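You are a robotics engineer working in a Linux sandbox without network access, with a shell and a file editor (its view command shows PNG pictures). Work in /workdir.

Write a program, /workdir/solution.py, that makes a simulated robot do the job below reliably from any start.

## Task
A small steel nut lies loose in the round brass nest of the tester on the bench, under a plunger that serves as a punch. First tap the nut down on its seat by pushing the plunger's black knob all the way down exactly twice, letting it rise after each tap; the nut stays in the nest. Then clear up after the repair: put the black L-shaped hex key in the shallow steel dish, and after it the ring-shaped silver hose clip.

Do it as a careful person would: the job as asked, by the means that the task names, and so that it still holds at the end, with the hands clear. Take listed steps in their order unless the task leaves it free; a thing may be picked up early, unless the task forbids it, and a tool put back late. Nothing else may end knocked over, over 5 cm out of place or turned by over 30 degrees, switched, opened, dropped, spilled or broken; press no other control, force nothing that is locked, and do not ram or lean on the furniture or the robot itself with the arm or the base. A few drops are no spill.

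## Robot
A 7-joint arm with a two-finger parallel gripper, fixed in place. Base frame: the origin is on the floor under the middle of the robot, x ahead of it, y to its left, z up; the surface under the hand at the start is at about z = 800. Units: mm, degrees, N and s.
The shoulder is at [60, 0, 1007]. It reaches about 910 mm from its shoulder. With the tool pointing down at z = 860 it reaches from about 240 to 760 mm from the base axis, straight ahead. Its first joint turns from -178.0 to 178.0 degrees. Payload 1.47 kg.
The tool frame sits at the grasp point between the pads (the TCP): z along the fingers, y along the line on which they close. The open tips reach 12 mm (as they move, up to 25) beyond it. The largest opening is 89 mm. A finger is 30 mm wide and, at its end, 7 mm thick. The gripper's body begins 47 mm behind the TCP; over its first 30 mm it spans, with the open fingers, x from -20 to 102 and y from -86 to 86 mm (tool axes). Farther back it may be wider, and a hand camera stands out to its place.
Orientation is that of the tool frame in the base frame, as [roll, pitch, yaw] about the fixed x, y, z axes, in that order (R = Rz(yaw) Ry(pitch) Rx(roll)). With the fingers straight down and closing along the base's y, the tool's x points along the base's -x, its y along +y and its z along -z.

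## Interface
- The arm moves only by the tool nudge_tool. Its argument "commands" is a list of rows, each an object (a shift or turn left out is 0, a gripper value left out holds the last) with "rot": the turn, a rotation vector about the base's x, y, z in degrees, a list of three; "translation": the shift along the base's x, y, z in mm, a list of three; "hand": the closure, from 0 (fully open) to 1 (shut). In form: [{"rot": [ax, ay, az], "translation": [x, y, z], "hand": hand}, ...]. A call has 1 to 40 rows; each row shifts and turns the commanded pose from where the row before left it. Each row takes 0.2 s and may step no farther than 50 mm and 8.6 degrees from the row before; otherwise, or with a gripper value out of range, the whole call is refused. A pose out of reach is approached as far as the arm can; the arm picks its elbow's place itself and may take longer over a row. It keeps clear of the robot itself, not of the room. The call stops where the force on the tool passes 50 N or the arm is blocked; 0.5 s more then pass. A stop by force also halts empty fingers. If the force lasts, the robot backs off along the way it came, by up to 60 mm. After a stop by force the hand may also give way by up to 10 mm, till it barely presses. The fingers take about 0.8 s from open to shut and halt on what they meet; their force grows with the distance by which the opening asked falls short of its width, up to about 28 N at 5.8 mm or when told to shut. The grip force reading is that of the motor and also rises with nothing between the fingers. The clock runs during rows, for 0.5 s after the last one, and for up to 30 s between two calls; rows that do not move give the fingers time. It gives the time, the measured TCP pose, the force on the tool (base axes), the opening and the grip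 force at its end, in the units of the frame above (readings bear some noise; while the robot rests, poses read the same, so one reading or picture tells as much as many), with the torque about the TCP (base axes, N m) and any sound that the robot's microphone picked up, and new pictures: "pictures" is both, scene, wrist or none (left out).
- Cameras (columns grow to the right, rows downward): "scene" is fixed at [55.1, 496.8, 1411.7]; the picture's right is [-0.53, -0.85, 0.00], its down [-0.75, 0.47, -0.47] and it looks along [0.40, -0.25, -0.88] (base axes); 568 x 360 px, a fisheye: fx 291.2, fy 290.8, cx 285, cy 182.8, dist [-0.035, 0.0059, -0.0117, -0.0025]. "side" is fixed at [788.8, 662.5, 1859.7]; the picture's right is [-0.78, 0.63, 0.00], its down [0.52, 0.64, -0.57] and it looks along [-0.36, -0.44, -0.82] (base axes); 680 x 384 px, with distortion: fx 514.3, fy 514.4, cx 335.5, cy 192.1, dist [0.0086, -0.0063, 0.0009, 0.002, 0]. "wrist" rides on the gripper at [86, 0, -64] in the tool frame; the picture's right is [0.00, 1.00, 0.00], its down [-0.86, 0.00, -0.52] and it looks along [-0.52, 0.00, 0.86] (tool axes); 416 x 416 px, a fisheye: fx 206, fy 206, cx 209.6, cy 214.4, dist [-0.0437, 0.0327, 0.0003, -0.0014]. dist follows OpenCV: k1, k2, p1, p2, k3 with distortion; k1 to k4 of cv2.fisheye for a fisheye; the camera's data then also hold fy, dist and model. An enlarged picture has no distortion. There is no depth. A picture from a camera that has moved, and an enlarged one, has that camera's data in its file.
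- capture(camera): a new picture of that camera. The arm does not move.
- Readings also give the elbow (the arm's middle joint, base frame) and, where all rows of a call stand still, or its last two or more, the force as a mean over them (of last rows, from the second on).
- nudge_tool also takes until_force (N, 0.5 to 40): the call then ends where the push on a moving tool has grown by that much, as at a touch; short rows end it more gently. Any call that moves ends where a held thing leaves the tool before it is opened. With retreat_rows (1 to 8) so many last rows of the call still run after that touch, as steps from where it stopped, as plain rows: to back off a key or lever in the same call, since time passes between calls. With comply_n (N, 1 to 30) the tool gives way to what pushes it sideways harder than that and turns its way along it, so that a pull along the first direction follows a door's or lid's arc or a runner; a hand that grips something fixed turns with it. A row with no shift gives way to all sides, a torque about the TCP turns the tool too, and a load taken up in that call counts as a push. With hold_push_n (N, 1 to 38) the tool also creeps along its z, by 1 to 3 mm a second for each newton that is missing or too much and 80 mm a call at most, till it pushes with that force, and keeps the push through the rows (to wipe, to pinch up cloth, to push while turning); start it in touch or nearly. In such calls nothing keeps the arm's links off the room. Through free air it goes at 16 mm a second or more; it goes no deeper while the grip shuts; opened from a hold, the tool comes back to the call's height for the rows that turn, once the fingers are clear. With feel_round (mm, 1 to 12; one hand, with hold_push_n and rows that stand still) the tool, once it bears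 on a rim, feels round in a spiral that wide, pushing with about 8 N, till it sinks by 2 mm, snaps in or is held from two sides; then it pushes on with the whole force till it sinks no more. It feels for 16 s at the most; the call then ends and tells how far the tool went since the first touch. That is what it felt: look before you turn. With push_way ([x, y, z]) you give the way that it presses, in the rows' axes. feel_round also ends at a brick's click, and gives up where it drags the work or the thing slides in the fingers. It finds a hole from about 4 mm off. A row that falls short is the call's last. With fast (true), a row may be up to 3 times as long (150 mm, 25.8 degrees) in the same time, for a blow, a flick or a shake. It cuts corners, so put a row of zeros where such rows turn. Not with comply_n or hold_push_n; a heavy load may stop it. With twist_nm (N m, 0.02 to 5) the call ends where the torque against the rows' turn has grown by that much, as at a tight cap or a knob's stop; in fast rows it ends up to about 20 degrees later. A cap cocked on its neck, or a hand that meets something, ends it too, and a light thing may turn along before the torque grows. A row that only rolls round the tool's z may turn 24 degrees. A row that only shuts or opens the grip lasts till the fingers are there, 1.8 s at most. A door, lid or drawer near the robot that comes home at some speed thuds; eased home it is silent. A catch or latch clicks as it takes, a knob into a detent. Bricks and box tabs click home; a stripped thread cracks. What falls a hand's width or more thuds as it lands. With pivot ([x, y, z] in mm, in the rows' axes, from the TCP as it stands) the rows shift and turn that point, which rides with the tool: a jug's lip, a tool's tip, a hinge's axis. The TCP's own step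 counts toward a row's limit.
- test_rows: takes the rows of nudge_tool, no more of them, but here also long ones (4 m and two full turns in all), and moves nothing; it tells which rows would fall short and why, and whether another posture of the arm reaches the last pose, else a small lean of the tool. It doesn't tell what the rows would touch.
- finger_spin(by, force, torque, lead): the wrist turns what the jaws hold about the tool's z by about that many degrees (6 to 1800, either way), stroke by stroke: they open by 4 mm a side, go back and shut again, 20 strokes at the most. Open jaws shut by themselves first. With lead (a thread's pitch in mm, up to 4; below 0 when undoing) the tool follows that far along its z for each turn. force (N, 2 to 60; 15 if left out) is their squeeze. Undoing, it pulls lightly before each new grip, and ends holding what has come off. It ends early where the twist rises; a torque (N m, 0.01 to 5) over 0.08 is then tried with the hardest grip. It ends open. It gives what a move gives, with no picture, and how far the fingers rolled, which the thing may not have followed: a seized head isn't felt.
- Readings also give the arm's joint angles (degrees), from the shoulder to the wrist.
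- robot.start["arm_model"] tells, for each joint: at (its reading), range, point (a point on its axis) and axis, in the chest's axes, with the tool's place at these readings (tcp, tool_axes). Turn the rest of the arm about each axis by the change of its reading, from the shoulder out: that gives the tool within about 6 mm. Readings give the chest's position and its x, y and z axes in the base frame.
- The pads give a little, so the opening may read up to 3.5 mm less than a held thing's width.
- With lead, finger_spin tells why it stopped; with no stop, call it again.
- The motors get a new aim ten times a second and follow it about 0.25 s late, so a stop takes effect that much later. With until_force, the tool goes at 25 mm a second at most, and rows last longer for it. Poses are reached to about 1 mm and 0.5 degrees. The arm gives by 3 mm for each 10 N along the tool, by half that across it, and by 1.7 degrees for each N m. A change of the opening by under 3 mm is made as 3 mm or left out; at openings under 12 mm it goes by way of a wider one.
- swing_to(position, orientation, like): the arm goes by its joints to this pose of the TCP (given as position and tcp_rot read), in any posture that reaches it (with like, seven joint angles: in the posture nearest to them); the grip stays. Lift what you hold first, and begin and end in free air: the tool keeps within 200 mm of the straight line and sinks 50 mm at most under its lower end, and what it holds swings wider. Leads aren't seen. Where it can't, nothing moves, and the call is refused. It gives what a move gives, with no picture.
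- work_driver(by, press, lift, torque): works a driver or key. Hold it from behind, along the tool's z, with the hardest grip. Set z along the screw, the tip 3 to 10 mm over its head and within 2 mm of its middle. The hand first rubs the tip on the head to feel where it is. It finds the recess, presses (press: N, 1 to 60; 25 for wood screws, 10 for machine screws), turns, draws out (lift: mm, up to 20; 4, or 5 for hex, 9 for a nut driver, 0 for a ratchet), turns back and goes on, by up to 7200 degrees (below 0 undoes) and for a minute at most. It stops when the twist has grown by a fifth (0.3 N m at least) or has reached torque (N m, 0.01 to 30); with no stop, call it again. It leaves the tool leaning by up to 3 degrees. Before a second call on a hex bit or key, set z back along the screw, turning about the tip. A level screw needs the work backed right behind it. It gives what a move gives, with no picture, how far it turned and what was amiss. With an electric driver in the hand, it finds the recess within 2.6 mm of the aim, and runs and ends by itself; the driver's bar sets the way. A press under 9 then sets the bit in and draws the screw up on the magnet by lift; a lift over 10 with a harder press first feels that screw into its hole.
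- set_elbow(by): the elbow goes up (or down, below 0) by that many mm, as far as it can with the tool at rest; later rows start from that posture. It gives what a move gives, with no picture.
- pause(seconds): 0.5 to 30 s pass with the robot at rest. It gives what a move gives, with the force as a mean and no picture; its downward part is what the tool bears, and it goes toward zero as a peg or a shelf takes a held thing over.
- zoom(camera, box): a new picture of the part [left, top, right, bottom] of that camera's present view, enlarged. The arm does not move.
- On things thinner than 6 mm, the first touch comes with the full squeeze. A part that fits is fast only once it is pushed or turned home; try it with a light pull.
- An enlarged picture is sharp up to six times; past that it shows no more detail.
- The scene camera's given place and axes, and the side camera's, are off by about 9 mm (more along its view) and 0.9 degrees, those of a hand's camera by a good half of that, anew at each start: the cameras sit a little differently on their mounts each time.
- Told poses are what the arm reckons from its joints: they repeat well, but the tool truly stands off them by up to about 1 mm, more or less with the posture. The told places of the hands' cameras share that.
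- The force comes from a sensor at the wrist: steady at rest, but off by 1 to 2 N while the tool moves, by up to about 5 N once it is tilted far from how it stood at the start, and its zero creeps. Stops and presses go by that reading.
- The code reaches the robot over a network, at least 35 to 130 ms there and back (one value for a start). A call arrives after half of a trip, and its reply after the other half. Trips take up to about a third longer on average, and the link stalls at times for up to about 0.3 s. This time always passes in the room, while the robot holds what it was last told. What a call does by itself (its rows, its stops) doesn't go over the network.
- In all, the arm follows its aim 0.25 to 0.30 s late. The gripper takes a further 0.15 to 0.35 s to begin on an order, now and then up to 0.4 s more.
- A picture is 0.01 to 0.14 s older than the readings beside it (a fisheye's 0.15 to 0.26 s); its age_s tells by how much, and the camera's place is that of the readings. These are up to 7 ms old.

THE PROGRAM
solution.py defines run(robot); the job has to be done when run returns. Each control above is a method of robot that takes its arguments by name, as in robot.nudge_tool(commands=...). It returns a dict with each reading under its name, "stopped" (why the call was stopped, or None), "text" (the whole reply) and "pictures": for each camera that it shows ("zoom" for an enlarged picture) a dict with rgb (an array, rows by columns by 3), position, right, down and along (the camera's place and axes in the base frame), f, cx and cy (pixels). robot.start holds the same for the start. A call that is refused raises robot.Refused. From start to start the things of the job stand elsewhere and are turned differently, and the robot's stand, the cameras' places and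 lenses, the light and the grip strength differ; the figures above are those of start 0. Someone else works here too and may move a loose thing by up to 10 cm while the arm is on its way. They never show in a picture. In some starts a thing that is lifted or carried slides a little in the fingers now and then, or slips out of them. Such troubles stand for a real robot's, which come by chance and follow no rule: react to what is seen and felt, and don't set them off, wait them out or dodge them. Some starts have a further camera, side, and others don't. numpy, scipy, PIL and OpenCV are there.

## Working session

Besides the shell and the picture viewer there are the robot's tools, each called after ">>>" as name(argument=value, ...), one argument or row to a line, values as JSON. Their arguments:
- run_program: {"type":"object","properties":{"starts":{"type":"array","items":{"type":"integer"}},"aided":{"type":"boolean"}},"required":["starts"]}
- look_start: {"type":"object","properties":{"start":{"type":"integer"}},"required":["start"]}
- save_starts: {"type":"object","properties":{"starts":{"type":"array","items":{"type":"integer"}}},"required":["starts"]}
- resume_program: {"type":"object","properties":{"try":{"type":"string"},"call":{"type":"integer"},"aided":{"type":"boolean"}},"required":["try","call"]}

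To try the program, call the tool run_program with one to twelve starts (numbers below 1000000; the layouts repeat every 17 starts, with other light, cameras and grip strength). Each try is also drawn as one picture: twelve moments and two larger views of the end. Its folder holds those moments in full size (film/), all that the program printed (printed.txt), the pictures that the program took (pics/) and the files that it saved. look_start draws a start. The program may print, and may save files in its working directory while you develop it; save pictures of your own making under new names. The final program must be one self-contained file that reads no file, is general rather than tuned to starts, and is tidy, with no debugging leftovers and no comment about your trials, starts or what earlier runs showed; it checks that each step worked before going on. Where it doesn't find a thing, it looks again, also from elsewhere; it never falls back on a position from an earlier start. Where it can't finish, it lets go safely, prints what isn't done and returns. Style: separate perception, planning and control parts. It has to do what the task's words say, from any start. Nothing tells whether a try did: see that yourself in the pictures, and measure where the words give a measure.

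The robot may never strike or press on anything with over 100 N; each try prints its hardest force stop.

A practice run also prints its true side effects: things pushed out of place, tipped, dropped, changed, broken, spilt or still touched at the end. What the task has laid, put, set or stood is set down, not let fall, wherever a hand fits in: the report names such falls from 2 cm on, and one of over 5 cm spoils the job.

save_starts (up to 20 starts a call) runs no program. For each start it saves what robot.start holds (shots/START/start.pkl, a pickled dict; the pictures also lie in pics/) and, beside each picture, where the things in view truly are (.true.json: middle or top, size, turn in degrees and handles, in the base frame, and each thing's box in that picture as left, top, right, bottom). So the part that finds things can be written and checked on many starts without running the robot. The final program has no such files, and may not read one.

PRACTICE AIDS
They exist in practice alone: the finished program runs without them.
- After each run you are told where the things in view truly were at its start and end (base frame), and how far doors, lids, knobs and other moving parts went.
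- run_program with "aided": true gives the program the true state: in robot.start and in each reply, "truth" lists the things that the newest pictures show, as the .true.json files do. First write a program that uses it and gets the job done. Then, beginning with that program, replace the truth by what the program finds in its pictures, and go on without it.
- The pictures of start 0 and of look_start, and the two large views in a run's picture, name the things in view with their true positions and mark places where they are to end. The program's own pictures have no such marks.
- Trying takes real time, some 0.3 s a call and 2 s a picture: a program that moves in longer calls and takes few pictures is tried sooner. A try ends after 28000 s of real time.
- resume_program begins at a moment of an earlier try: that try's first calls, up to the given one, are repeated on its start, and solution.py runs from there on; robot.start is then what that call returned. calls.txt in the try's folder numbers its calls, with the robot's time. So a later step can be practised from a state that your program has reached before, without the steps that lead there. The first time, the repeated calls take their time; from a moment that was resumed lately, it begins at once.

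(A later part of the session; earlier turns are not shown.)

```bash
cd /workdir && cat src/c_plan.py src/d_control.py
```

```text
# ------------------------------------------------------------------------------------------------
# Planning
# ------------------------------------------------------------------------------------------------

TRAVEL_HEIGHT = 275.0
NEAREST_REACH = 200.0
MOST_TWIST = 150.0
KNOB_LEAN = 45.0
RELEASE_GAP = 12.0


@dataclass(frozen=True)
class Pose:
    """A pose of the hand. With no twist and no lean it points down, its camera away from the shoulder."""
    xy: np.ndarray
    height: float
    twist: float = 0.0
    lean: float = 0.0

    @classmethod
    def of(cls, position, axes):
        outward = bearing(position)
        lean = angle_of([-axes[2, 2], axes[:2, 2] @ heading(outward)])
        return cls(position[:2], position[2] - BENCH_Z, -angle_of(axes[:, 0] @ tool_axes(outward, lean)), lean)

    @property
    def position(self):
        return above(self.xy, self.height)

    @property
    def yaw(self):
        return bearing(self.xy) + self.twist

    @property
    def axes(self):
        return tool_axes(bearing(self.xy), self.lean) @ Rotation.from_euler("z", -self.twist, degrees=True).as_matrix()

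    def at_height(self, height):
        return replace(self, height=height)

    def shifted(self, step, rise=0.0):
        """The upright hand moved without turning."""
        xy = self.xy + step
        return Pose(xy, self.height + rise, self.yaw - bearing(xy))

    def on_bench(self, points):
        """Where level points that ride with the upright hand are."""
        return self.xy + turned(points, self.yaw)

    def in_hand(self, points):
        return turned(points - self.xy, -self.yaw)


@dataclass(frozen=True)
class Hold:
    """How a thing is gripped: the opening, the rise after the tips touch down, and its width once held."""
    opening: float
    rise: float
    narrowest: float
    widest: float

    def fits(self, width):
        return self.narrowest < width < self.widest


HOLDS = {Key: Hold(28.0, -2.5, 3.5, 9.0), Clip: Hold(64.0, 4.0, 36.0, 55.0), StandingClip: Hold(64.0, 4.0, 5.0, 55.0)}


def arc(start, goal):
    """Poses from one to another on a sweep round the shoulder."""
    ends = np.array([[bearing(p.xy), distance(p.xy, SHOULDER), p.height, p.twist, p.lean] for p in (start, goal)])
    sweep, out, up, twist, lean = np.abs(ends[1] - ends[0])
    length = np.linalg.norm([np.radians(sweep) * ends[:, 1].max(), out, up])
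    steps = np.linspace(*ends, int(max(length / 40.0, (sweep + twist + lean) / 8.0)) + 2)[1:]
    return [Pose(SHOULDER + radius * heading(angle), *rest) for angle, radius, *rest in steps]


def eased_rise(start, height):
    """Poses straight up to a height, with a gentle beginning."""
    steps = [start.height + rise for rise in (4.0, 12.0, 30.0) if start.height + rise < height]
    return [start.at_height(step) for step in [*steps, height]]


def knob_search_pose(direction):
    return Pose(SHOULDER + 430.0 * heading(direction), 470.0, lean=KNOB_LEAN)


def knob_view_pose(knob, rise, twist):
    """A pose that puts the camera straight above the knob."""
    pose = Pose(knob[:2], 0.0, twist, KNOB_LEAN)
    for _ in range(3):
        position = knob + [0.0, 0.0, rise] - pose.axes @ CAMERA_PLACE
        pose = replace(pose, xy=position[:2], height=position[2] - BENCH_Z)
    return pose


def knob_pose(knob, short, rise):
    """The leaning hand, short of the knob's middle and above its top."""
    return Pose(knob[:2] - short * heading(bearing(knob)), knob[2] - BENCH_Z + rise, lean=KNOB_LEAN)


def survey_poses(middle, radius, spread):
    return [Pose(SHOULDER + radius * heading(middle + turn), 410.0) for turn in range(-spread, spread + 1, 28)]


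def close_view_pose(place, twist, farthest):
    """A pose from which the camera looks down on a place: steeply with no twist, else more aslant."""
    xy = place - (10.0 if twist else 65.0) * heading(bearing(place) + twist)
    radius = np.clip(distance(xy, SHOULDER), NEAREST_REACH, farthest)
    return Pose(SHOULDER + radius * heading(bearing(xy)), TRAVEL_HEIGHT, twist)


def finger_points(opening):
    """The fingertips' footprint, in the hand's level frame."""
    return np.array([[x, side * (opening / 2 + y)] for x in np.linspace(-FINGER_HALF_WIDTH, FINGER_HALF_WIDTH, 5)
                     for y in (0.0, FINGER_THICK) for side in (1, -1)])


def body_points(opening):
    """The outline of the gripper's body and its camera, in the hand's level frame."""
    wide = opening / 2 + 45.0
    half = [[-38.0, 0.0], [-35.0, 35.0], [-20.0, wide], [20.0, wide], [38.0, 35.0], [70.0, 25.0], [104.0, 25.0]]
    return np.vstack([half, np.multiply(half, [1.0, -1.0])])


def shortfall(gaps, wanted):
    """By how much the smallest gap is narrower than wanted."""
    return max(wanted - float(np.min(gaps)), 0.0)


def awkwardness(poses, opening, bench):
    """The cost of the hand coming near tall things or near the shoulder."""
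    body = body_points(opening)
    return (shortfall(bench.tall_gap(np.array([pose.on_bench(body) for pose in poses])), 30.0)
            + 2.0 * shortfall([distance(pose.xy, SHOULDER) for pose in poses], NEAREST_REACH))


def grip_sites(thing):
    """(place, yaw, cost) of the ways to take a thing between the fingers."""
    if isinstance(thing, Key):
        return [(thing.at([along, 0.0]), thing.yaw, 0.4 * abs(along - 41.0)) for along in range(23, 72, 6)]
    if isinstance(thing, StandingClip):
        return [(thing.centre, thing.yaw + way + turn, (way + 4.0 * abs(turn)) / 18.0)
                for way in (0.0, 90.0) for turn in range(-30, 31, 15)]
    across_screw = (thing.centre + (CLIP_SCREW_REACH - CLIP_RADIUS) / 2 * heading(thing.yaw), thing.yaw + 90.0, 30.0)
    return [(thing.centre, thing.yaw + turn, (turn / 8.0) ** 2) for turn in range(-40, 41, 10)] + [across_screw]


def press_sites(thing, dish):
    """(place, yaw, cost) of the ways to set the shut fingertips on a thing, with their flat side to the dish's wall."""
    sites = []
    for point in thing.outline():
        outward, gap = angle_of(point - dish.centre), dish.wall_gap(point)
        aside = -np.clip(12.0 - gap, 0.0, 5.0) if dish.level_at(point) else np.clip(18.0 - gap, 0.0, 5.0)
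        sites.append((point + aside * heading(outward), outward + 90.0, -0.5 * gap - dish.level_at(point)))
    return sites


def room_to_grip(thing, dish):
    """The gap that the best grip on a thing leaves between the open fingers and the dish's wall."""
    if isinstance(thing, TuckedKey):
        return -np.inf
    fingers = finger_points(HOLDS[type(thing)].opening)
    return max(dish.room_for(xy + turned(fingers, yaw)) for xy, yaw, _ in grip_sites(thing))


def poses_over(sites, opening, bench, dish, failed):
    """Poses from which to come down on sites, the roomiest first and those that have failed last."""
    options = []
    for xy, yaw, cost in sites:
        for twist in wrap(yaw - bearing(xy) + np.array([0.0, 180.0])):
            pose = Pose(xy, TRAVEL_HEIGHT, twist)
            fingers = pose.on_bench(finger_points(opening))
            cramped = shortfall(bench.clutter_gap(fingers), 5.0) + 3.0 * shortfall(dish.room_for(fingers), 8.0)
            repeats = sum(distance(xy, old.xy) < 10.0 and abs(twist - old.twist) < 20.0 for old in failed)
            total = cost + cramped + awkwardness([pose], opening, bench) + abs(twist) / 40.0 + 15.0 * repeats
            options.append((total, pose))
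    return [pose for _, pose in sorted(options, key=lambda option: option[0]) if abs(pose.twist) < MOST_TWIST]


def away_from_wall(start, bench, dish):
    """The pose to which to draw a thing: toward the dish's middle, or out over bare bench."""
    outward = angle_of(start.xy - dish.centre)
    if dish.level_at(start.xy):
        return start.shifted(-20.0 * heading(outward))
    ends = start.xy + 35.0 * heading(outward + np.arange(-75.0, 76.0, 15.0))
    room = np.min([dish.wall_gap(ends), bench.inset(ends) - 10.0, bench.clutter_gap(ends) + 20.0], axis=0)
    return start.shifted(ends[np.argmax(room)] - start.xy)


def backing_off(start, load, bench, dish):
    """Poses that free a held outline before it is lifted: along the dish's overhang, or away from clutter."""
    def cost(pose):
        return shortfall(bench.clutter_gap(pose.on_bench(load)), 4.0) + 0.4 * distance(pose.xy, start.xy)

    eased = start.at_height(start.height + 4.0)
    nearest = min(start.on_bench(load), key=dish.radii)
    if dish.level_at(start.xy):
        return [eased]
    if dish.radii(nearest) < DISH_RADIUS + 10.0:
        outward = heading(angle_of(nearest - dish.centre))
        return [start.shifted(out * outward, up) for out, up in ((0.0, 4.0), (15.0, 4.0), (24.0, 18.0), (32.0, 36.0))]
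    return [eased, min((eased.shifted(step) for step in Grid((0.0, 0.0), 12.0, 4.0).xy.reshape(-1, 2)), key=cost)]


def spot_in_dish(load, width, twist, dish, contents):
    """The cost and the pose that keep a held outline and the opened fingers clearest of wall and contents."""
    points, options = np.vstack([load, finger_points(width + RELEASE_GAP)]), []
    for xy in Grid(dish.centre, 36.0, 4.0).xy.reshape(-1, 2):
        pose = Pose(xy, 0.0, twist)
        places = pose.on_bench(points)
        wall = DISH_FLOOR_RADIUS - dish.radii(places)
        cost = 3.0 * shortfall(wall, 4.0) + 0.2 * shortfall(wall, 15.0)
        for outline in contents:
            gaps = np.linalg.norm(places[:, None] - outline, axis=-1)
            cost += 2.0 * shortfall(gaps, 6.0) + 0.2 * shortfall(gaps, 15.0)
            cost += 4.0 * shortfall(np.linalg.norm(xy - outline, axis=1), width / 2 + 3.0)
        options.append((cost, pose))
    return min(options, key=lambda option: option[0])


def bowed_path(start, goal, bow):
    """Level poses from one to another on a curve that bulges sideways by the bow."""
    count = int(max((distance(start.xy, goal.xy) + 2 * abs(bow)) / 18.0, abs(goal.twist - start.twist) / 5.0)) + 2
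    aside = 4.0 * bow * heading(angle_of(goal.xy - start.xy) + 90.0)
    return [Pose(start.xy + share * (goal.xy - start.xy) + share * (1.0 - share) * aside, 0.0,
                 start.twist + share * (goal.twist - start.twist)) for share in np.linspace(0.0, 1.0, count)]


def raised_over_things(path, load, bench, dish, least):
    """The path at the lowest heights at which the load passes over whatever is beneath it."""
    places = np.array([pose.on_bench(load) for pose in path])
    over_dish = dish.radii(places).min(axis=1) < DISH_RADIUS + 15.0
    over_clutter = bench.clutter_gap(places).min(axis=1) < 15.0
    needed = np.maximum(np.select([over_dish, over_clutter], [DISH_HEIGHT + 13.0, 48.0], 0.0), least)
    gone = np.cumsum([0.0, *np.linalg.norm(np.diff(places, axis=0), axis=-1).max(axis=1)])
    heights = (needed - np.abs(gone[:, None] - gone)).max(axis=1)
    return [pose.at_height(TIP_REACH + height) for pose, height in zip(path, heights)]


def carry_path(start, load, width, bench, dish, contents, least):
    """Poses that bring a held outline over a spot in the dish, low and clear of tall things and the edge."""
    low_parts, options = np.vstack([load, finger_points(width)]), []
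    for twist in np.arange(-135.0, 136.0, 15.0):
        cost, goal = spot_in_dish(load, width, twist, dish, contents)
        for bow in (0.0, -35.0, 35.0, -70.0, 70.0, -110.0, 110.0):
            path = bowed_path(start, goal, bow)
            places = np.array([pose.on_bench(low_parts) for pose in path])
            exposure = np.maximum(110.0 - bench.inset(places).min(axis=1), 0.0).sum() / 60.0
            squeeze = awkwardness(path, width, bench) + shortfall(bench.tall_gap(places), 15.0)
            lasting = np.mean([awkwardness([pose], width, bench) for pose in path[::-3]])
            options.append((cost + exposure + squeeze + 2.0 * lasting + 0.3 * len(path), path))
    return raised_over_things(min(options, key=lambda option: option[0])[1], low_parts, bench, dish, least)

# ------------------------------------------------------------------------------------------------
# Control
# ------------------------------------------------------------------------------------------------

class Unfinished(Exception):
    """The job cannot go on."""


class Arm:
    """Moves the hand through poses and takes its pictures.

    The robot takes steps from the pose last commanded, so that pose is tracked here as the aim.
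    """

    def __init__(self, robot):
        self.robot = robot
        self.reading = robot.start
        self.aim = (self.position, self.axes)
        self.camera = View(robot.start["pictures"]["wrist"], *self.aim)
        self.mount = Mount()
        self.gripping = False

    @property
    def position(self):
        return np.array(self.reading["position"], float)

    @property
    def axes(self):
        return Rotation.from_euler("xyz", self.reading["tcp_rot"], degrees=True).as_matrix()

    @property
    def pose(self):
        return Pose.of(*self.aim)

    @property
    def height(self):
        return self.position[2] - BENCH_Z

    @property
    def width(self):
        return self.reading["grip_width"]

    @property
    def upward_force(self):
        return self.reading["wrist_force"][2]

    def rows_through(self, poses, step):
        rows, (position, axes) = [], self.aim
        for pose in poses:
            shift, turn = pose.position - position, Rotation.from_matrix(pose.axes @ axes.T).as_rotvec(degrees=True)
            count = int(max(np.linalg.norm(shift) / step, np.linalg.norm(turn) / 8.3)) + 1
            rows += [{"translation": (shift / count).tolist(), "rot": (turn / count).tolist()}] * count
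            position, axes = pose.position, pose.axes
        return rows

    def follow(self, poses, step=42.0, **guard):
        """Moves through poses; false if a touch, a blockage or a lost load stopped the hand."""
        rows = self.rows_through(poses, step) + [{}, {}]
        for first in range(0, len(rows), 40):
            self.reading = self.robot.nudge_tool(commands=rows[first:first + 40], **guard)
            if self.reading["stopped"]:
                turning = any(np.linalg.norm(row["rot"]) > 0.5 for row in rows if row)
                reset = turning or "measured" in self.reading["stopped"]
                self.aim = (self.position, self.axes if reset else poses[-1].axes)
                return False
        self.aim = (poses[-1].position, poses[-1].axes)
        return True

    def arrived(self):
        """Whether the unloaded hand is at its aim; if not, the aim becomes its true pose."""
        turn = Rotation.from_matrix(self.axes @ self.aim[1].T).magnitude()
        if distance(self.position, self.aim[0]) < 2.5 and np.degrees(turn) < 1.5:
            return True
        self.aim = (self.position, self.axes)
        return False

    def reaches(self, poses):
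        return not self.robot.test_rows(commands=self.rows_through(poses, 200.0)[:40]).get("would fall short")

    def unfold(self, pose):
        """Swings from any posture to a pose with the elbow up and the wrist unwound; false if it can't."""
        orientation = Rotation.from_matrix(pose.axes).as_euler("xyz", degrees=True)
        try:
            self.reading = self.robot.swing_to(position=pose.position.tolist(), orientation=orientation.tolist(),
                                               like=[bearing(pose.xy), -20, 0, 100, 0, 50, 0])
        except self.robot.Refused:
            return False
        self.aim = (self.position, self.axes)
        return not self.reading["stopped"]

    def raise_elbow(self):
        with suppress(self.robot.Refused):
            self.reading = self.robot.set_elbow(by=150)

    def to_height(self, height, step=42.0, **guard):
        return self.follow([self.pose.at_height(height)], step, **guard)

    def rise(self):
        """Goes straight up to where the hand is clear of everything on the bench."""
        for _ in range(2):
            if self.pose.height < TRAVEL_HEIGHT - 5.0:
                self.follow(eased_rise(self.pose, TRAVEL_HEIGHT))

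    def travel(self, goal):
        """Goes to a pose high above the bench; false if it doesn't get there."""
        self.rise()
        return any(self.follow(arc(self.pose, goal)) and self.arrived() for _ in range(2))

    def touch_down(self, level, force):
        """Lowers the hand till it meets something, and tells how far above the level the tips then are."""
        start, ground = self.pose, level + TIP_REACH
        heights = np.arange(min(ground + 12.0, start.height - 3.0), ground - 18.0, -3.0)
        self.follow([start.at_height(height) for height in heights], 10.0, until_force=force)
        return self.height - ground

    def open_to(self, width):
        self.reading = self.robot.nudge_tool(commands=[{"hand": float(np.clip(1.0 - width / FULL_OPENING, 0, 1))}])
        self.gripping = width == 0.0

    def holds_something(self):
        """Whether something keeps the fingers apart after they have had the time to shut."""
        self.reading = self.robot.pause(seconds=1.0)
        return self.gripping and self.width > 3.0

    def let_go(self):
        self.open_to(self.width + RELEASE_GAP)

    def set_down(self):
        """Lowers whatever is held on to what is beneath it and lets go."""
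        if self.holds_something():
            self.touch_down(0.0, 4.0)
            self.let_go()

    def view_of(self, picture):
        return self.mount.corrected(View(picture, self.position, self.axes))

    def look(self):
        return self.view_of(self.robot.capture(camera="wrist")["pictures"]["wrist"])

    def look_at(self, point, reach):
        """An enlarged picture of what lies within a reach of a point."""
        ring = above(point[:2] + reach * heading(np.arange(0.0, 360.0, 30.0)), point[2] - BENCH_Z)
        pixels = np.array(self.camera.carried_to(self.position, self.axes).project(ring))
        size = np.array(self.camera.rgb.shape[1::-1]) - 1
        half = min(np.ptp(pixels, axis=1).max(), size.min() * 0.7) / 2
        middle = np.clip((pixels.min(axis=1) + pixels.max(axis=1)) / 2, half, size - half)
        box = [int(edge) for edge in (*(middle - half), *(middle + half))]
        return self.view_of(self.robot.zoom(camera="wrist", box=box)["pictures"]["zoom"])
```

```bash
cd /workdir && cat src/e_job.py; cat stress.txt devtrace.txt; cat sm.py
```

```text
# ------------------------------------------------------------------------------------------------
# The job
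# ------------------------------------------------------------------------------------------------

class Tester:
    """Finds the plunger's knob and pushes it."""
    TIP_SHORT, TIP_DROP = 7.0, 30.0
    SEAT_FORCE = 13.0

    def __init__(self, arm):
        self.arm = arm
        self.knob = self.find()
        self.calibrate_camera()

    def find(self):
        if not any(self.arm.unfold(knob_search_pose(direction)) for direction in (35, 0, -35, 70, -70)):
            raise Unfinished("the arm can't unfold")
        if self.arm.width < FULL_OPENING - 3.0:
            self.arm.open_to(FULL_OPENING)
        views = []
        for directions in ((35, 0, -35), (-60, -18, 18, 60)):
            for direction in directions:
                self.arm.travel(knob_search_pose(direction))
                views.append(self.arm.look())
            for guess in knob_candidates(views):
                sighting = self.sight(guess, 180.0, 0.0)
                if sighting:
                    return sighting[1]
        raise Unfinished("the plunger's knob wasn't found")

    def sight(self, guess, rise, twist):
        """(view, knob) as seen from straight above, or None."""
        pose = knob_view_pose(guess, rise, twist)
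        if not (self.arm.reaches(arc(self.arm.pose, pose)) and self.arm.travel(pose)):
            return None
        view = self.arm.look_at(guess, 55.0)
        knob = knob_in(view, guess)
        return None if knob is None else (view, knob)

    def calibrate_camera(self):
        """Learns how the camera sits on the hand by viewing the knob with the wrist turned both ways."""
        stands = ((180.0, -50.0), (215.0, 0.0), (180.0, 50.0), (170.0, 0.0))
        sightings = list(filter(None, (self.sight(self.knob, *stand) for stand in stands)))
        if len(sightings) > 1:
            mount, knob, misfit = fit_mount(sightings)
            if misfit < 4.0:
                self.arm.mount, self.knob = mount, knob

    def push(self):
        """Pushes the knob down till it resists and lets it up; true if it went its whole travel."""
        touch = knob_pose(self.knob, self.TIP_SHORT, self.TIP_DROP)
        self.arm.travel(touch.at_height(touch.height + 17.0))
        unloaded = self.arm.upward_force
        for depth in np.arange(PLUNGER_TRAVEL - 14.0, PLUNGER_TRAVEL + 30.0, 7.0):
            moved = self.arm.follow([touch.at_height(touch.height - depth)], step=8.0)
            resists = self.arm.upward_force - unloaded > self.SEAT_FORCE or not moved
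            if resists:
                break
        travel = touch.height - self.arm.height
        self.arm.follow([touch.at_height(touch.height + 17.0)], step=10.0)
        return resists and travel > PLUNGER_TRAVEL - 12.0

    def has_risen(self):
        for short, rise in ((45.0, 75.0), (50.0, 95.0), (40.0, 65.0)):
            self.arm.travel(knob_pose(self.knob, short, rise))
            knob = knob_in(self.arm.look_at(self.knob, 55.0), self.knob)
            if knob is not None and distance(knob, self.knob) < 12.0:
                return True
        return False

    def tap(self):
        if self.arm.width > 1.0:
            self.arm.open_to(0.0)
        for _ in range(2):
            tapped = self.push()
            if not self.has_risen():
                raise Unfinished("the plunger wasn't seen to rise")
            if tapped:
                return
        raise Unfinished("the plunger didn't go all the way down")


class Clearing:
    """Finds the loose things on the bench in front of the tester's knob and puts them in the dish."""
    ATTEMPTS = 20

    def __init__(self, arm, knob):
        self.arm, self.direction = arm, bearing(knob)
        self.farthest = distance(knob[:2], SHOULDER) - 160.0
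        self.dish = self.bench = None
        self.contents = []
        self.overview = self.survey(300.0, 56)
        self.dish = self.find(Dish)
        self.dish_home = self.dish.centre
        self.bench = Bench(self.overview, self.dish)

    def survey(self, radius, spread):
        views = []
        for pose in survey_poses(self.direction, radius, spread):
            self.arm.travel(pose)
            views.append(self.arm.look())
        return views

    def leads(self, kind, expected):
        """(place, twist, lenient) of the close looks to take for a thing, from the likeliest to a fresh search.

        The later looks for a thing that has been handled are lenient: it may have fallen and landed badly.
        """
        handled = expected is not None and kind is not Dish
        if expected is None:
            yield from ((place, 0.0, False) for place in likely_places(kind, self.overview, self.bench))
        else:
            for twist in (0.0, 70.0):
                yield expected, twist, False
                yield from ((place, twist, False) for place in likely_places(kind, [self.arm.look()], self.bench)[:2])
        if handled:
            round_dish = self.dish.centre + (DISH_RADIUS + 25.0) * heading(np.arange(0.0, 360.0, 60.0))
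            yield from ((place, 0.0, True) for place in (expected, *round_dish) if self.bench.inset(place) > 0.0)
        for radius, twist in ((380.0, 0.0), (240.0, -70.0)):
            yield from ((place, twist, handled) for place in likely_places(kind, self.survey(radius, 70), self.bench))

    def find(self, kind, expected=None):
        for place, twist, lenient in self.leads(kind, expected):
            thing = self.inspect(kind, place, twist, lenient)
            if thing and distance(thing.centre, place) > 55.0 and not (lenient and self.dish.bears(thing)):
                thing = self.inspect(kind, thing.centre, twist, lenient)
            if thing:
                return thing
        raise Unfinished(f"the {kind.NAME} wasn't found")

    def inspect(self, kind, place, twist, lenient):
        """Takes a close look at a place, and keeps track of the dish if it should be there."""
        self.arm.travel(close_view_pose(place, twist, self.farthest))
        view = self.arm.look_at(above(place, 0.0), 140.0)
        if kind is Dish:
            return dish_sighted(view, place)
        if self.dish.radii(place) < DISH_RADIUS + 40.0:
            self.dish = dish_sighted(view, place) or self.find(Dish, self.dish.centre)
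        thing = thing_sighted(kind, view, place, self.dish)
        if lenient and not thing:
            thing = fallen_thing_sighted(kind, view, place, self.dish, self.bench)
        return thing if thing and self.bench.surrounds(thing.centre) else None

    def approach(self, sites, opening, failed):
        """Brings the hand, opened, above the best site that it can come down on, and returns its pose there."""
        for pose in poses_over(sites, opening, self.bench, self.dish, failed):
            if self.arm.travel(pose):
                self.arm.raise_elbow()
                if self.arm.reaches(arc(pose, pose.at_height(TIP_REACH - 5.0))):
                    self.arm.open_to(opening)
                    return pose
        raise Unfinished("it is out of reach")

    def draw_clear(self, press):
        """Presses lightly on the thing under the shut fingertips and slides it away from the dish's wall."""
        arm = self.arm
        if arm.to_height(TIP_REACH + 90.0) and 1.5 < arm.touch_down(self.dish.level_at(press.xy), 3.0) < 20.0:
            arm.to_height(arm.height - 2.0)
            arm.follow([away_from_wall(arm.pose, self.bench, self.dish)], step=4.0)

    def pick_up(self, thing, grip, trusted):
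        """Comes down round a thing and grips it; true if it is then between the fingers."""
        arm, hold, level = self.arm, HOLDS[type(thing)], self.dish.level_at(grip.xy)
        if not (arm.to_height(TIP_REACH + 90.0) and abs(arm.touch_down(level, 3.0)) < 9.0):
            return False
        if isinstance(thing, Key) and not trusted and not key_lies_at(arm.look(), thing):
            return False
        for rise in (hold.rise, 20.0) if self.dish.props_up(thing) else (hold.rise,):
            arm.to_height(arm.height + rise)
            arm.open_to(0.0)
            if hold.fits(arm.width):
                return True
            arm.open_to(max(hold.opening, arm.width + 8.0))
        return False

    def carry(self, path):
        """Follows a path with a held thing, feeling its way where there is little room."""
        guard = {"until_force": 10.0} if awkwardness(path, self.arm.width, self.bench) > 25.0 else {}
        return self.arm.follow(path, **guard)

    def deliver(self, load, hold):
        """Sets a held outline down in the dish, or back where it lay if the dish isn't felt where it was."""
        arm = self.arm
        hang = max(arm.height - TIP_REACH - self.dish.level_at(arm.pose.xy), 0.0)
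        for least in (22.0, 65.0, 100.0):
            lead = backing_off(arm.pose, load, self.bench, self.dish)
            path = carry_path(lead[-1], load, arm.width, self.bench, self.dish, self.contents, least)
            path = [pose.at_height(pose.height + hang) for pose in path]
            over_dish = self.carry(lead + eased_rise(lead[-1], path[0].height) + path[1:]) and hold.fits(arm.width)
            if over_dish and arm.touch_down(DISH_FLOOR + hang, 4.0) < 15.0:
                arm.let_go()
                return
            if not arm.holds_something():
                return
            if over_dish:
                self.carry([pose.at_height(path[-1].height) for pose in path[::-1]])
                arm.set_down()
                self.dish = self.find(Dish, self.dish.centre)
                return
        raise Unfinished("the way to the dish is blocked")

    def attempt(self, thing, failed):
        """Takes a thing to the dish or, if the wall is in the way, draws it clear; returns the pose tried.

        Near the wall the two are tried in turn for as long as they fail to move the thing.
        """
        room, crowded = room_to_grip(thing, self.dish), self.dish.crowds(thing)
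        if room < -6.0 or (crowded and (len(failed) + (room < 0.0)) % 2):
            pose = self.approach(press_sites(thing, self.dish), 0.0, failed)
            self.draw_clear(pose)
        else:
            hold = HOLDS[type(thing)]
            pose = self.approach(grip_sites(thing), hold.opening, failed)
            if self.pick_up(thing, pose, trusted=crowded or bool(failed)):
                self.deliver(pose.in_hand(thing.outline()), hold)
        return pose

    def put_away(self, kind):
        """Works on a thing till it is seen to lie in the dish; it may stay leaning if the dish begins to shift."""
        thing, failed = self.find(kind), []
        self.bench.vacate(thing.outline(), 16.0)
        for _ in range(self.ATTEMPTS):
            if self.dish.holds(thing) or (self.dish.bears(thing) and self.dish.radii(self.dish_home) > 22.0):
                break
            pose = self.attempt(thing, failed)
            before, thing = thing, self.find(kind, self.arm.pose.xy)
            failed = [*failed, pose] if distance(thing.centre, before.centre) < 5.0 else []
        if not self.dish.bears(thing):
            raise Unfinished(f"the {kind.NAME} couldn't be brought to the dish")
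        self.contents.append(thing.outline())

    def check(self, kind):
        if not self.dish.bears(self.find(kind, self.dish.centre)):
            raise Unfinished(f"the {kind.NAME} is no longer in the dish")


def withdraw(arm):
    """Sets down anything still held and leaves the hand open above the bench."""
    arm.set_down()
    arm.rise()
    arm.open_to(FULL_OPENING)


def run(robot):
    arm = Arm(robot)
    to_do = ["the first tap", "the second tap", "the hex key in the dish", "the hose clip in the dish"]
    try:
        tester = Tester(arm)
        for _ in range(2):
            tester.tap()
            to_do.pop(0)
        clearing = Clearing(arm, tester.knob)
        for kind in (Key, Clip):
            clearing.put_away(kind)
            to_do.pop(0)
        to_do.append("the hex key in the dish")
        clearing.check(Key)
        print("Done: the nut is tapped twice, and the hex key and the hose clip lie in the dish.")
    except (Unfinished, robot.Refused) as trouble:
        print(f"Not done: {', '.join(to_do)} ({trouble}).")
    finally:
        with suppress(robot.Refused):
            withdraw(arm)

# ---- development drop test ----
_left=[7,4];_home={};_rng=[None];_back=[0]
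_carry0=Clearing.carry;_holds0=Dish.holds;_deliver0=Clearing.deliver
Clearing.ATTEMPTS=26
def _deliver(self,load,hold):
    k=len(self.contents);arm=self.arm
    if _rng[0] is None: _rng[0]=np.random.default_rng(int(self.dish.centre.sum()*1000)%100000)
    r=_rng[0];home=_home.setdefault(k,arm.pose)
    if _left[k]<=0: return _deliver0(self,load,hold)
    if self.dish.radii(arm.pose.xy)<73:
        if not _back[0]: return _deliver0(self,load,hold)
        _back[0]=0
        goal=replace(home,xy=home.xy-self.bench.front[:2]*max(0,80-self.bench.inset(home.xy)),twist=float(np.clip(home.twist+r.uniform(-40,40),-140,140)))
        arm.follow(eased_rise(arm.pose,TIP_REACH+90)+[p.at_height(TIP_REACH+90) for p in bowed_path(arm.pose,goal,0)[1:]])
        arm.set_down();_p('* BACK');return
    _back[0]=0
    lead=backing_off(arm.pose,load,self.bench,self.dish)
    path=carry_path(lead[-1],load,arm.width,self.bench,self.dish,self.contents,22.)
    rad=r.uniform(68 if k==0 else 50 if _left[k]==1 else 72,100)
    fine=[Pose(a.xy+s*(b.xy-a.xy),a.height+s*(b.height-a.height),a.twist+s*(b.twist-a.twist)) for a,b in zip(path,path[1:]) for s in (0,.25,.5,.75)]
    n=next((i for i,p in enumerate(fine) if self.dish.radii(p.on_bench(load).mean(axis=0))<rad),len(fine)-1)
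    if not self.carry(lead+eased_rise(lead[-1],path[0].height)+fine[4:n:4]+[fine[n]]) and not arm.holds_something(): return
    _left[k]-=1;o=fine[n].on_bench(load)
    _p('* DROP ->','%d/a%d/in%d'%(self.dish.radii(o.mean(axis=0)),abs(wrap(2*(angle_of(o[9]-o[0])-angle_of(o.mean(axis=0)-self.dish.centre))))/2,self.bench.inset(o).min()))
    arm.open_to(arm.width+5);arm.to_height(arm.height+25);arm.open_to(0.0)
Clearing.deliver=_deliver
import sys as _sys
def _holds(self,thing):
    r=_holds0(self,thing)
    if _sys._getframe(1).f_code.co_name=='put_away':
        _p('* holds ->',r)
        if r and type(thing) in (Key,Clip) and room_to_grip(thing,self)>0 and _left[0 if isinstance(thing,Key) else 1]>0 and _back[0]<3: _back[0]+=1;return False
    return r
Dish.holds=_holds


# ---- development trace ----
import pickle as _pk, traceback as _tb
_LOG=[];_OUT=[]
np.set_printoptions(precision=1,suppress=True,linewidth=250)
def _p(*a): _OUT.append(' '.join(str(x) for x in a))
def _f(x):
    if isinstance(x,(float,np.floating)): return '%.2f'%x
    if isinstance(x,(list,tuple)): return '['+','.join(_f(y) for y in (x if len(x)<5 else [x[0],x[len(x)//2],x[-1],len(x)]))+']'
    if hasattr(x,'__dataclass_fields__') and not isinstance(x,type): return type(x).__name__+'('+','.join(_f(getattr(x,k)) for k in x.__dataclass_fields__)+')'
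    if isinstance(x,type): return x.__name__
    if isinstance(x,np.ndarray): return str(x) if x.size<8 else 'arr'
    if x is None or isinstance(x,(int,str,bool,np.bool_,np.integer)): return str(x)
    return '_'
def _w(fn):
    def g(*a,**k):
        r=fn(*a,**k);_p('*',fn.__name__.replace('dish_sighted','sighted Dish').replace('thing_s','s'),' '.join(s for s in map(_f,a[:3]) if s!='_')[:90],'->',_f(r));return r
    return g
for _n in 'knob_candidates knob_in fit_mount dish_sighted thing_sighted likely_places key_lies_at carry_path backing_off'.split(): globals()[_n]=_w(globals()[_n])
for _c,_ns in ((Arm,'touch_down reaches holds_something'),(Tester,'push has_risen'),(Clearing,'pick_up approach carry inspect draw_clear')):
    for _n in _ns.split(): setattr(_c,_n,_w(getattr(_c,_n)))
class _R:
    def __init__(s,r): s.r=r;s.start=r.start;s.Refused=r.Refused;s.s=r.start;s.n=0
    def __getattr__(s,n):
        def g(**k):
            s.n+=1
            try: o=getattr(s.r,n)(**k)
            except s.Refused as e: _p(s.n,n,'REFUSED',e);raise
            if 'position' in o:
                s.s=o;_p(s.n,n[:5],len(k.get('commands',[])),k.get('until_force',''),'t',o['time_s'],np.array(o['position']),np.round(o['tcp_rot']),'F',np.array(o['wrist_force']),'w',o['grip_width'],np.round(o['joint angles']).astype(int),('STOP '+o['stopped'][:60]) if o['stopped'] else '',*[o[q] for q in o if 'sound' in q or 'heard' in q])
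            elif n=='test_rows': _p(s.n,n,list(o),o['text'][:200].replace('\n',' '))
            for p in (o.get('pictures') or {}).values():
                _p(s.n,n,'pic',len(_LOG));_LOG.append(dict(tag=f'{len(_LOG)} {n}',pic=p,state={q:v for q,v in s.s.items() if q!='pictures'}))
            if n=='zoom' and 'truth' in o:
                T=o['truth'];T=T['things'] if isinstance(T,dict) and 'things' in T else T
                for t in T:
                    if t['name'] in ('hex key','hose clip','steel parts dish'): _p('T',t['name'].split()[-1],*t['centre'],t.get('tilt'))
            return o
        return g
_run=run
def run(robot):
    try: _run(_R(robot))
    except Exception: print(_tb.format_exc()[-900:])
    finally: _pk.dump(_LOG,open('log.pkl','wb'));open('trace.txt','w').write('\n'.join(_OUT)+'\n')
import sys,re,glob
for pat in sys.argv[1:]:
  for d in sorted(glob.glob(f'/workdir/runs/{pat}')):
    T={};o=[];pic='';sc=''
    for l in open(d+'/trace.txt'):
        l=l.strip();r=l.split('->')[-1].strip()
        m=re.match(r'\d+ \w+ pic (\d+)',l)
        if m: pic=m[1]
        elif l.startswith('* fit_mount'): o.append('cal'+re.sub(r'\s+',' ',r[r.index('),')+2:]))
        elif l.startswith('* push') or l.startswith('* has_risen'): o.append(l[2]+r[0])
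        elif l.startswith('* sighted'):
            k=l.split()[2][0];s='-' if r=='None' else r.split(',')[-1][2:-1]
            t=T.pop({'K':'key','C':'clip'}.get(k),None)
            if t and 'dish' in T:
                q='(r%d z%d t%d)'%(((t[0]-T['dish'][0])**2+(t[1]-T['dish'][1])**2)**.5,t[2]-800,t[3])
                if q!=T.get('last'): o.append(q)
                T['last']=q
            if k!='D' or s<'65': o.append(f'{k}{s}'+(f'#{pic}' if s<'70' else ''))
        elif l.startswith('* inspect') and r.startswith('Standing'): o.append('ST'+r.split(',')[-1][:-1][-2:])
        elif l.startswith('* draw_clear'): o.append('DRAW')
        elif l.startswith('* BACK'): o.append('BACK')
        elif l.startswith('* inspect') and r.startswith('Tucked'): o.append('TUCKED')
        elif l.startswith('* backing_off'):
            a=[[float(x) for x in s.split()] for s in re.findall(r'\[([-\d. ]+)\]',r)];a,b=a[0],a[-1];q=((a[0]-b[0])**2+(a[1]-b[1])**2)**.5
            if q>0: o.append('off%d'%q)
        elif l.startswith('* DROP'): o.append('\n   DROP'+r)
        elif l.startswith('* holds ->') and r=='True': o.append('IN')
        elif l.startswith('T '):
            q=l.split()
            if q[1]=='dish' and 'dish' in T and abs(T['dish'][0]-float(q[2]))+abs(T['dish'][1]-float(q[3]))>4: o.append('DISHMOVED%d,%d'%(float(q[2])-T['dish'][0],float(q[3])-T['dish'][1]))
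            T[q[1]]=[float(x) for x in q[2:]]
        elif l.startswith('* key_lies_at') and r=='False': o.append(f'notthere#{pic}')
        elif l.startswith('* dish_stands') and r=='False': o.append(f'NODISH#{pic}')
        elif l.startswith('* reaches') and r=='False': o.append('NOREACH')
        elif l.startswith('* touch_down'): o.append(('v' if l.split()[2]=='0.00' else 'V')+'%d'%round(float(r)))
        elif l.startswith('* pick_up'): o.append('pick'+(w if r=='True' else 'FAIL'))
        elif 'REFUSED' in l: o.append(l[:100])
        elif 'STOP' in l and 'changed by' not in l:
            z=re.search(r'\[([^\]]*)\]',l)[1].split()
            o.append(('SLIP' if 'held thing' in l else 'STOP:'+l.split('STOP')[1][16:])+f'@{l.split()[0]}z{float(z[2])-825:.0f}')
        m=re.search(r' w ([\d.]+)',l)
        if m: w=m[1]
    print(d.split('/')[-1],' '.join(o))
```

```bash
cd /workdir && python3 sm.py '015_start2' '015_start3' '015_start13' '015_start8'; sed -n 225,262p src/b_perc.py; cat util.py sh.py ed.py
```

```text
015_start2 cal[ 623.4 353.5 1085.7],0.31] pT hT pT hT (r288 z2 t0) K91 v0 pick6.0 
   DROP92/a23/in122 (r101 z14 t108) K73 v0 pick4.8 off32 
   DROP85/a15/in143 (r94 z13 t83) K78 v0 pick4.8 off32 
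   DROP78/a36/in154 DISHMOVED15,-6 (r98 z13 t97) K77 v0 pick4.8 off31 
   DROP74/a7/in125 DISHMOVED16,0 (r101 z14 t111) K61#21 v0 pick5.6 off31 
   DROP88/a4/in113 (r99 z13 t98) K77 v0 pick4.8 off32 
   DROP76/a4/in137 DISHMOVED7,-11 (r99 z13 t87) K80 v11 DRAW (r99 z13 t84) K61#24 K79 v0 pick4.4 off32 
   DROP75/a6/in148 DISHMOVED10,-7 (r99 z14 t74) K71 v0 pick4.8 off32 V0 DISHMOVED14,4 (r5 z16 t180) K92 IN (r375 z6 t0) C82 v-5 pick40.0 
   DROP89/a59/in133 (r166 z6 t0) C87 C89 v-5 pick42.0 
   DROP71/a0/in117 (r36 z19 t175) C91 C91 (r5 z16 t180) K93
015_start3 cal[ 688.8 -240.6 1086.2],0.16] pT hT pT hT (r406 z2 t0) K90 v0 pick5.9 SLIP@65z22 K90 v0 pick6.5 SLIP@78z23 (r321 z2 t0) K90 v5 notthere#20 pickFAIL (r293 z2 t0) K85 K89 v0 pick6.5 
   DROP71/a11/in140 (r44 z20 t105) K79 V0 pick4.9 SLIP@119z55 (r9 z16 t0) K88 IN V0 pick6.5 BACK SLIP@134z94 (r338 z2 t180) K87 K90 v0 pick5.9 
   DROP93/a15/in124 (r100 z13 t77) K79 v0 pick4.9 off31 
   DROP85/a4/in111 DISHMOVED5,-14 (r100 z13 t88) K79 v0 pick4.3 off31 
   DROP95/a0/in105 DISHMOVED5,-15 (r101 z13 t80) K82 v12 pickFAIL K79 v8 DRAW (r101 z13 t78) K66#33 K75 v0 pick5.2 off32 
   DROP90/a4/in105 DISHMOVED-8,-8 (r99 z13 t91) K83 v12 pickFAIL K84 v8 DRAW (r98 z13 t89) K-#37 K81 v36 pickFAIL K85 v6 DRAW (r98 z13 t85) K69#41 K80 v36 pickFAIL K81 v12 DRAW (r97 z14 t71) K64#44 v36 pickFAIL K69#45 v-1 DRAW K69#46 v34 pickFAIL K70 v-1 DRAW K68#48 v36 pickFAIL K77 v36 pickFAIL K70 v36 pickFAIL K72 v-1 DRAW K77
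015_start13 cal[ 657.4 318. 1086. ],0.13] pT hT pT hT (r301 z2 t0) K90 v0 pick6.5 
   DROP89/a22/in108 DISHMOVED-17,58 (r137 z2 t0) K91 v0 pick5.9 SLIP@80z56 (r145 z2 t0) K95 K89 v0 pick5.9 
   DROP81/a53/in149 (r88 z2 t180) K90 v0 pick6.5 
   DROP84/a74/in143 (r158 z2 t0) K94 K-#24 K-#26 K95 K87 v56 pickFAIL K83 v53 pickFAIL K76 v56 pickFAIL K82 v75 pickFAIL K69#32 v52 pickFAIL K76 v56 pickFAIL K83 v75 pickFAIL K69#35 v75 pickFAIL K63#36 v75 pickFAIL K68#37 v75 pickFAIL K62#38 v56 pickFAIL K75 v56 pickFAIL K83 v54 pickFAIL K76 STOP:5: the force on the tool passed its limit at@248z146 pickFAIL K-#42 K-#44 K88 v56 pickFAIL K83 v75 pickFAIL K70 v75 pickFAIL K63#48 v75 pickFAIL K68#49 STOP:5: the force on the tool passed its limit at@297z147 pickFAIL K-#50 K-#52 K86 v51 pickFAIL K76 v56 pickFAIL K83 v52 pickFAIL K75
015_start8 cal[ 728.2 317.7 1086.3],0.36] pT hT pT hT (r510 z2 t0) K91 v0 pick6.5 SLIP@67z22 (r202 z2 t0) K93 v0 pick6.0 
   DROP93/a15/in138 (r119 z2 t0) K93 v0 pick6.5 SLIP@96z55 (r127 z2 t0) K94 v0 pick6.5 
   DROP84/a46/in138 (r116 z2 t0) K93 v32 pickFAIL K89 v2 pick6.5 SLIP@134z55 (r51 z2 t180) K-#25 K-#27 K-#28 K-#30 TUCKED v4 DRAW (r57 z2 t180) K74 K-#32 K-#34 K-#35 K-#37 K74 K-#39 TUCKED v4 DRAW (r87 z2 t180) K91 K91 v0 pick6.5 
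   DROP70/a48/in109 (r39 z19 t100) K64#42 V0 pick4.7 V10 (r16 z16 t180) K92 IN V0 pick6.0 v0 BACK (r510 z2 t180) K92 v0 pick6.0 SLIP@238z23 (r453 z2 t180) K95 K91 v0 pick6.0 
   DROP96/a22/in111 (r155 z2 t0) K96 K93 v18 pickFAIL K93 v17 pickFAIL K93 v17 pickFAIL K93 v16 pickFAIL K93 v75 pickFAIL K93 v70 pickFAIL K93 v101 pickFAIL K94 v102 pickFAIL K93 v18 pickFAIL K93 v19 pickFAIL K93 v17 pickFAIL K93 v16 pickFAIL K93 v75 pickFAIL K93

    def corrected(self, view):
        eye, axes = self.pose(view)
        picture = dict(view.picture, position=eye, right=axes[:, 0], down=axes[:, 1], along=axes[:, 2])
        return View(picture, view.tcp, view.tool)


def fit_mount(sightings):
    """The mount and the knob's place that make (view, knob) sightings agree, and the worst misfit."""
    def misfits(values):
        mount, errors = Mount(values[:3], values[3:6]), []
        for view, knob in sightings:
            eye, axes = mount.pose(view)
            errors.append(eye + axes @ view.axes.T @ (knob - view.eye) - values[6:])
        return np.array(errors)

    def cost(values):
        expected = [*values[:3] / 5.0, *values[3:6] / 0.5, (values[8] - BENCH_Z - KNOB_TOP) / 1.0]
        return np.append(misfits(values) / [0.3, 0.3, 0.6], expected)

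    start = np.concatenate([np.zeros(6), np.mean([knob for _, knob in sightings], axis=0)])
    values = optimize.least_squares(cost, start, loss="soft_l1", f_scale=2.0).x
    return Mount(values[:3], values[3:6]), values[6:], np.linalg.norm(misfits(values), axis=1).max()


def dishes_in(view, grid):
    """Places where both the dish's rim and the edge of its floor show."""
    slack = 1.5 * grid.cell
    rim = Edges(view, grid, DISH_HEIGHT, 0.02).circle(DISH_RADIUS, slack, 0.4)
    floor = Edges(view, grid, DISH_FLOOR, 0.03).circle(DISH_FLOOR_RADIUS, slack, 0.4)
    return [Dish(xy, score) for xy, score in peaks((rim + floor) / 2, grid, 40.0, 0.2, 3)]


class KeyMatcher:
    """Rates how well a key's pose fits a dark, thin L on a light ground.

    Of a key that stands on edge only the long arm shows from above.
    """
import pickle,glob,numpy as np,cv2
from mont import mont
def load(d): return pickle.load(open(f'/workdir/runs/{d}/log.pkl','rb'))
def show(E,n=4,size=416): mont([e['pic']['rgb'][:,:,::-1] for e in E],'/workdir/v/m.jpg',n,size,[e['tag'] for e in E])
import os,types
def lib():
    m=types.ModuleType('sol'); import sys; sys.modules['sol']=m
    exec(compile('\n'.join(open(f).read() for f in sorted(glob.glob('/workdir/src/*.py'))),'sol','exec'),m.__dict__); return m
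S=lib()
RUNS=[f'006_start{i}' for i in range(9)]+[f'007_start{i}' for i in range(9,17)]
def view(e): return S.View(e['pic'],e['state']['position'],S.Rotation.from_euler('xyz',e['state']['tcp_rot'],degrees=True).as_matrix())
def u8(x): return np.clip(x,0,255).astype(np.uint8)
def out(ims,n=4,size=416,labels=None): mont([u8(i)[...,::-1] if i.ndim==3 else u8(i) for i in ims],'/workdir/v/m.jpg',n,size,labels)
def tr(e,n): return np.array(e['truth'][n]['centre'])
import re
def arr(s): return np.array([float(x) for x in s.split()])
def sightings(run):
    """yields (pic index, kind name, view, place, dish, result text) from a traced run"""
    L=load(run);m=S.Mount();dish=None
    for l in open(f'/workdir/runs/{run}/trace.txt'):
        r=l.split('->')[-1].strip();p=re.match(r'\d+ \w+ pic (\d+)',l)
        if p: pic=int(p[1])
        elif l.startswith('* fit_mount'): m=S.Mount(*map(arr,re.findall(r'\[([-\d. ]+)\]',r)[:2]))
        elif l.startswith('* sighted'):
            k=l.split()[2];place=arr(re.search(r'\[([-\d. ]+)\]',l)[1])
            if k=='Dish' and r!='None': dish=S.Dish(arr(re.search(r'\[([-\d. ]+)\]',r)[1]),1)
            if 'zoom' in L[pic]['tag']: yield pic,k,m.corrected(view(L[pic])),place,dish,r
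def traced(pat='0*'): return sorted(d.split('/')[-2] for d in glob.glob(f'/workdir/runs/{pat}/trace.txt'))
from util import *
import sys
E=[]
for a in sys.argv[1:]:
    r,ix=a.split(':');L=load(r)
    for i in ix.split(','): e=dict(L[int(i)]);e['tag']=r+' '+i;E.append(e)
show(E,min(4,len(E)),416)
def sub(f,*pairs):
    s=open(f).read()
    for a,b in pairs:
        assert a in s,a
        s=s.replace(a,b)
    open(f,'w').write(s)
def between(f,a,b,new):
    s=open(f).read();i=s.index(a);j=s.index(b,i) if b else len(s)
    open(f,'w').write(s[:i]+new+s[j:])
```

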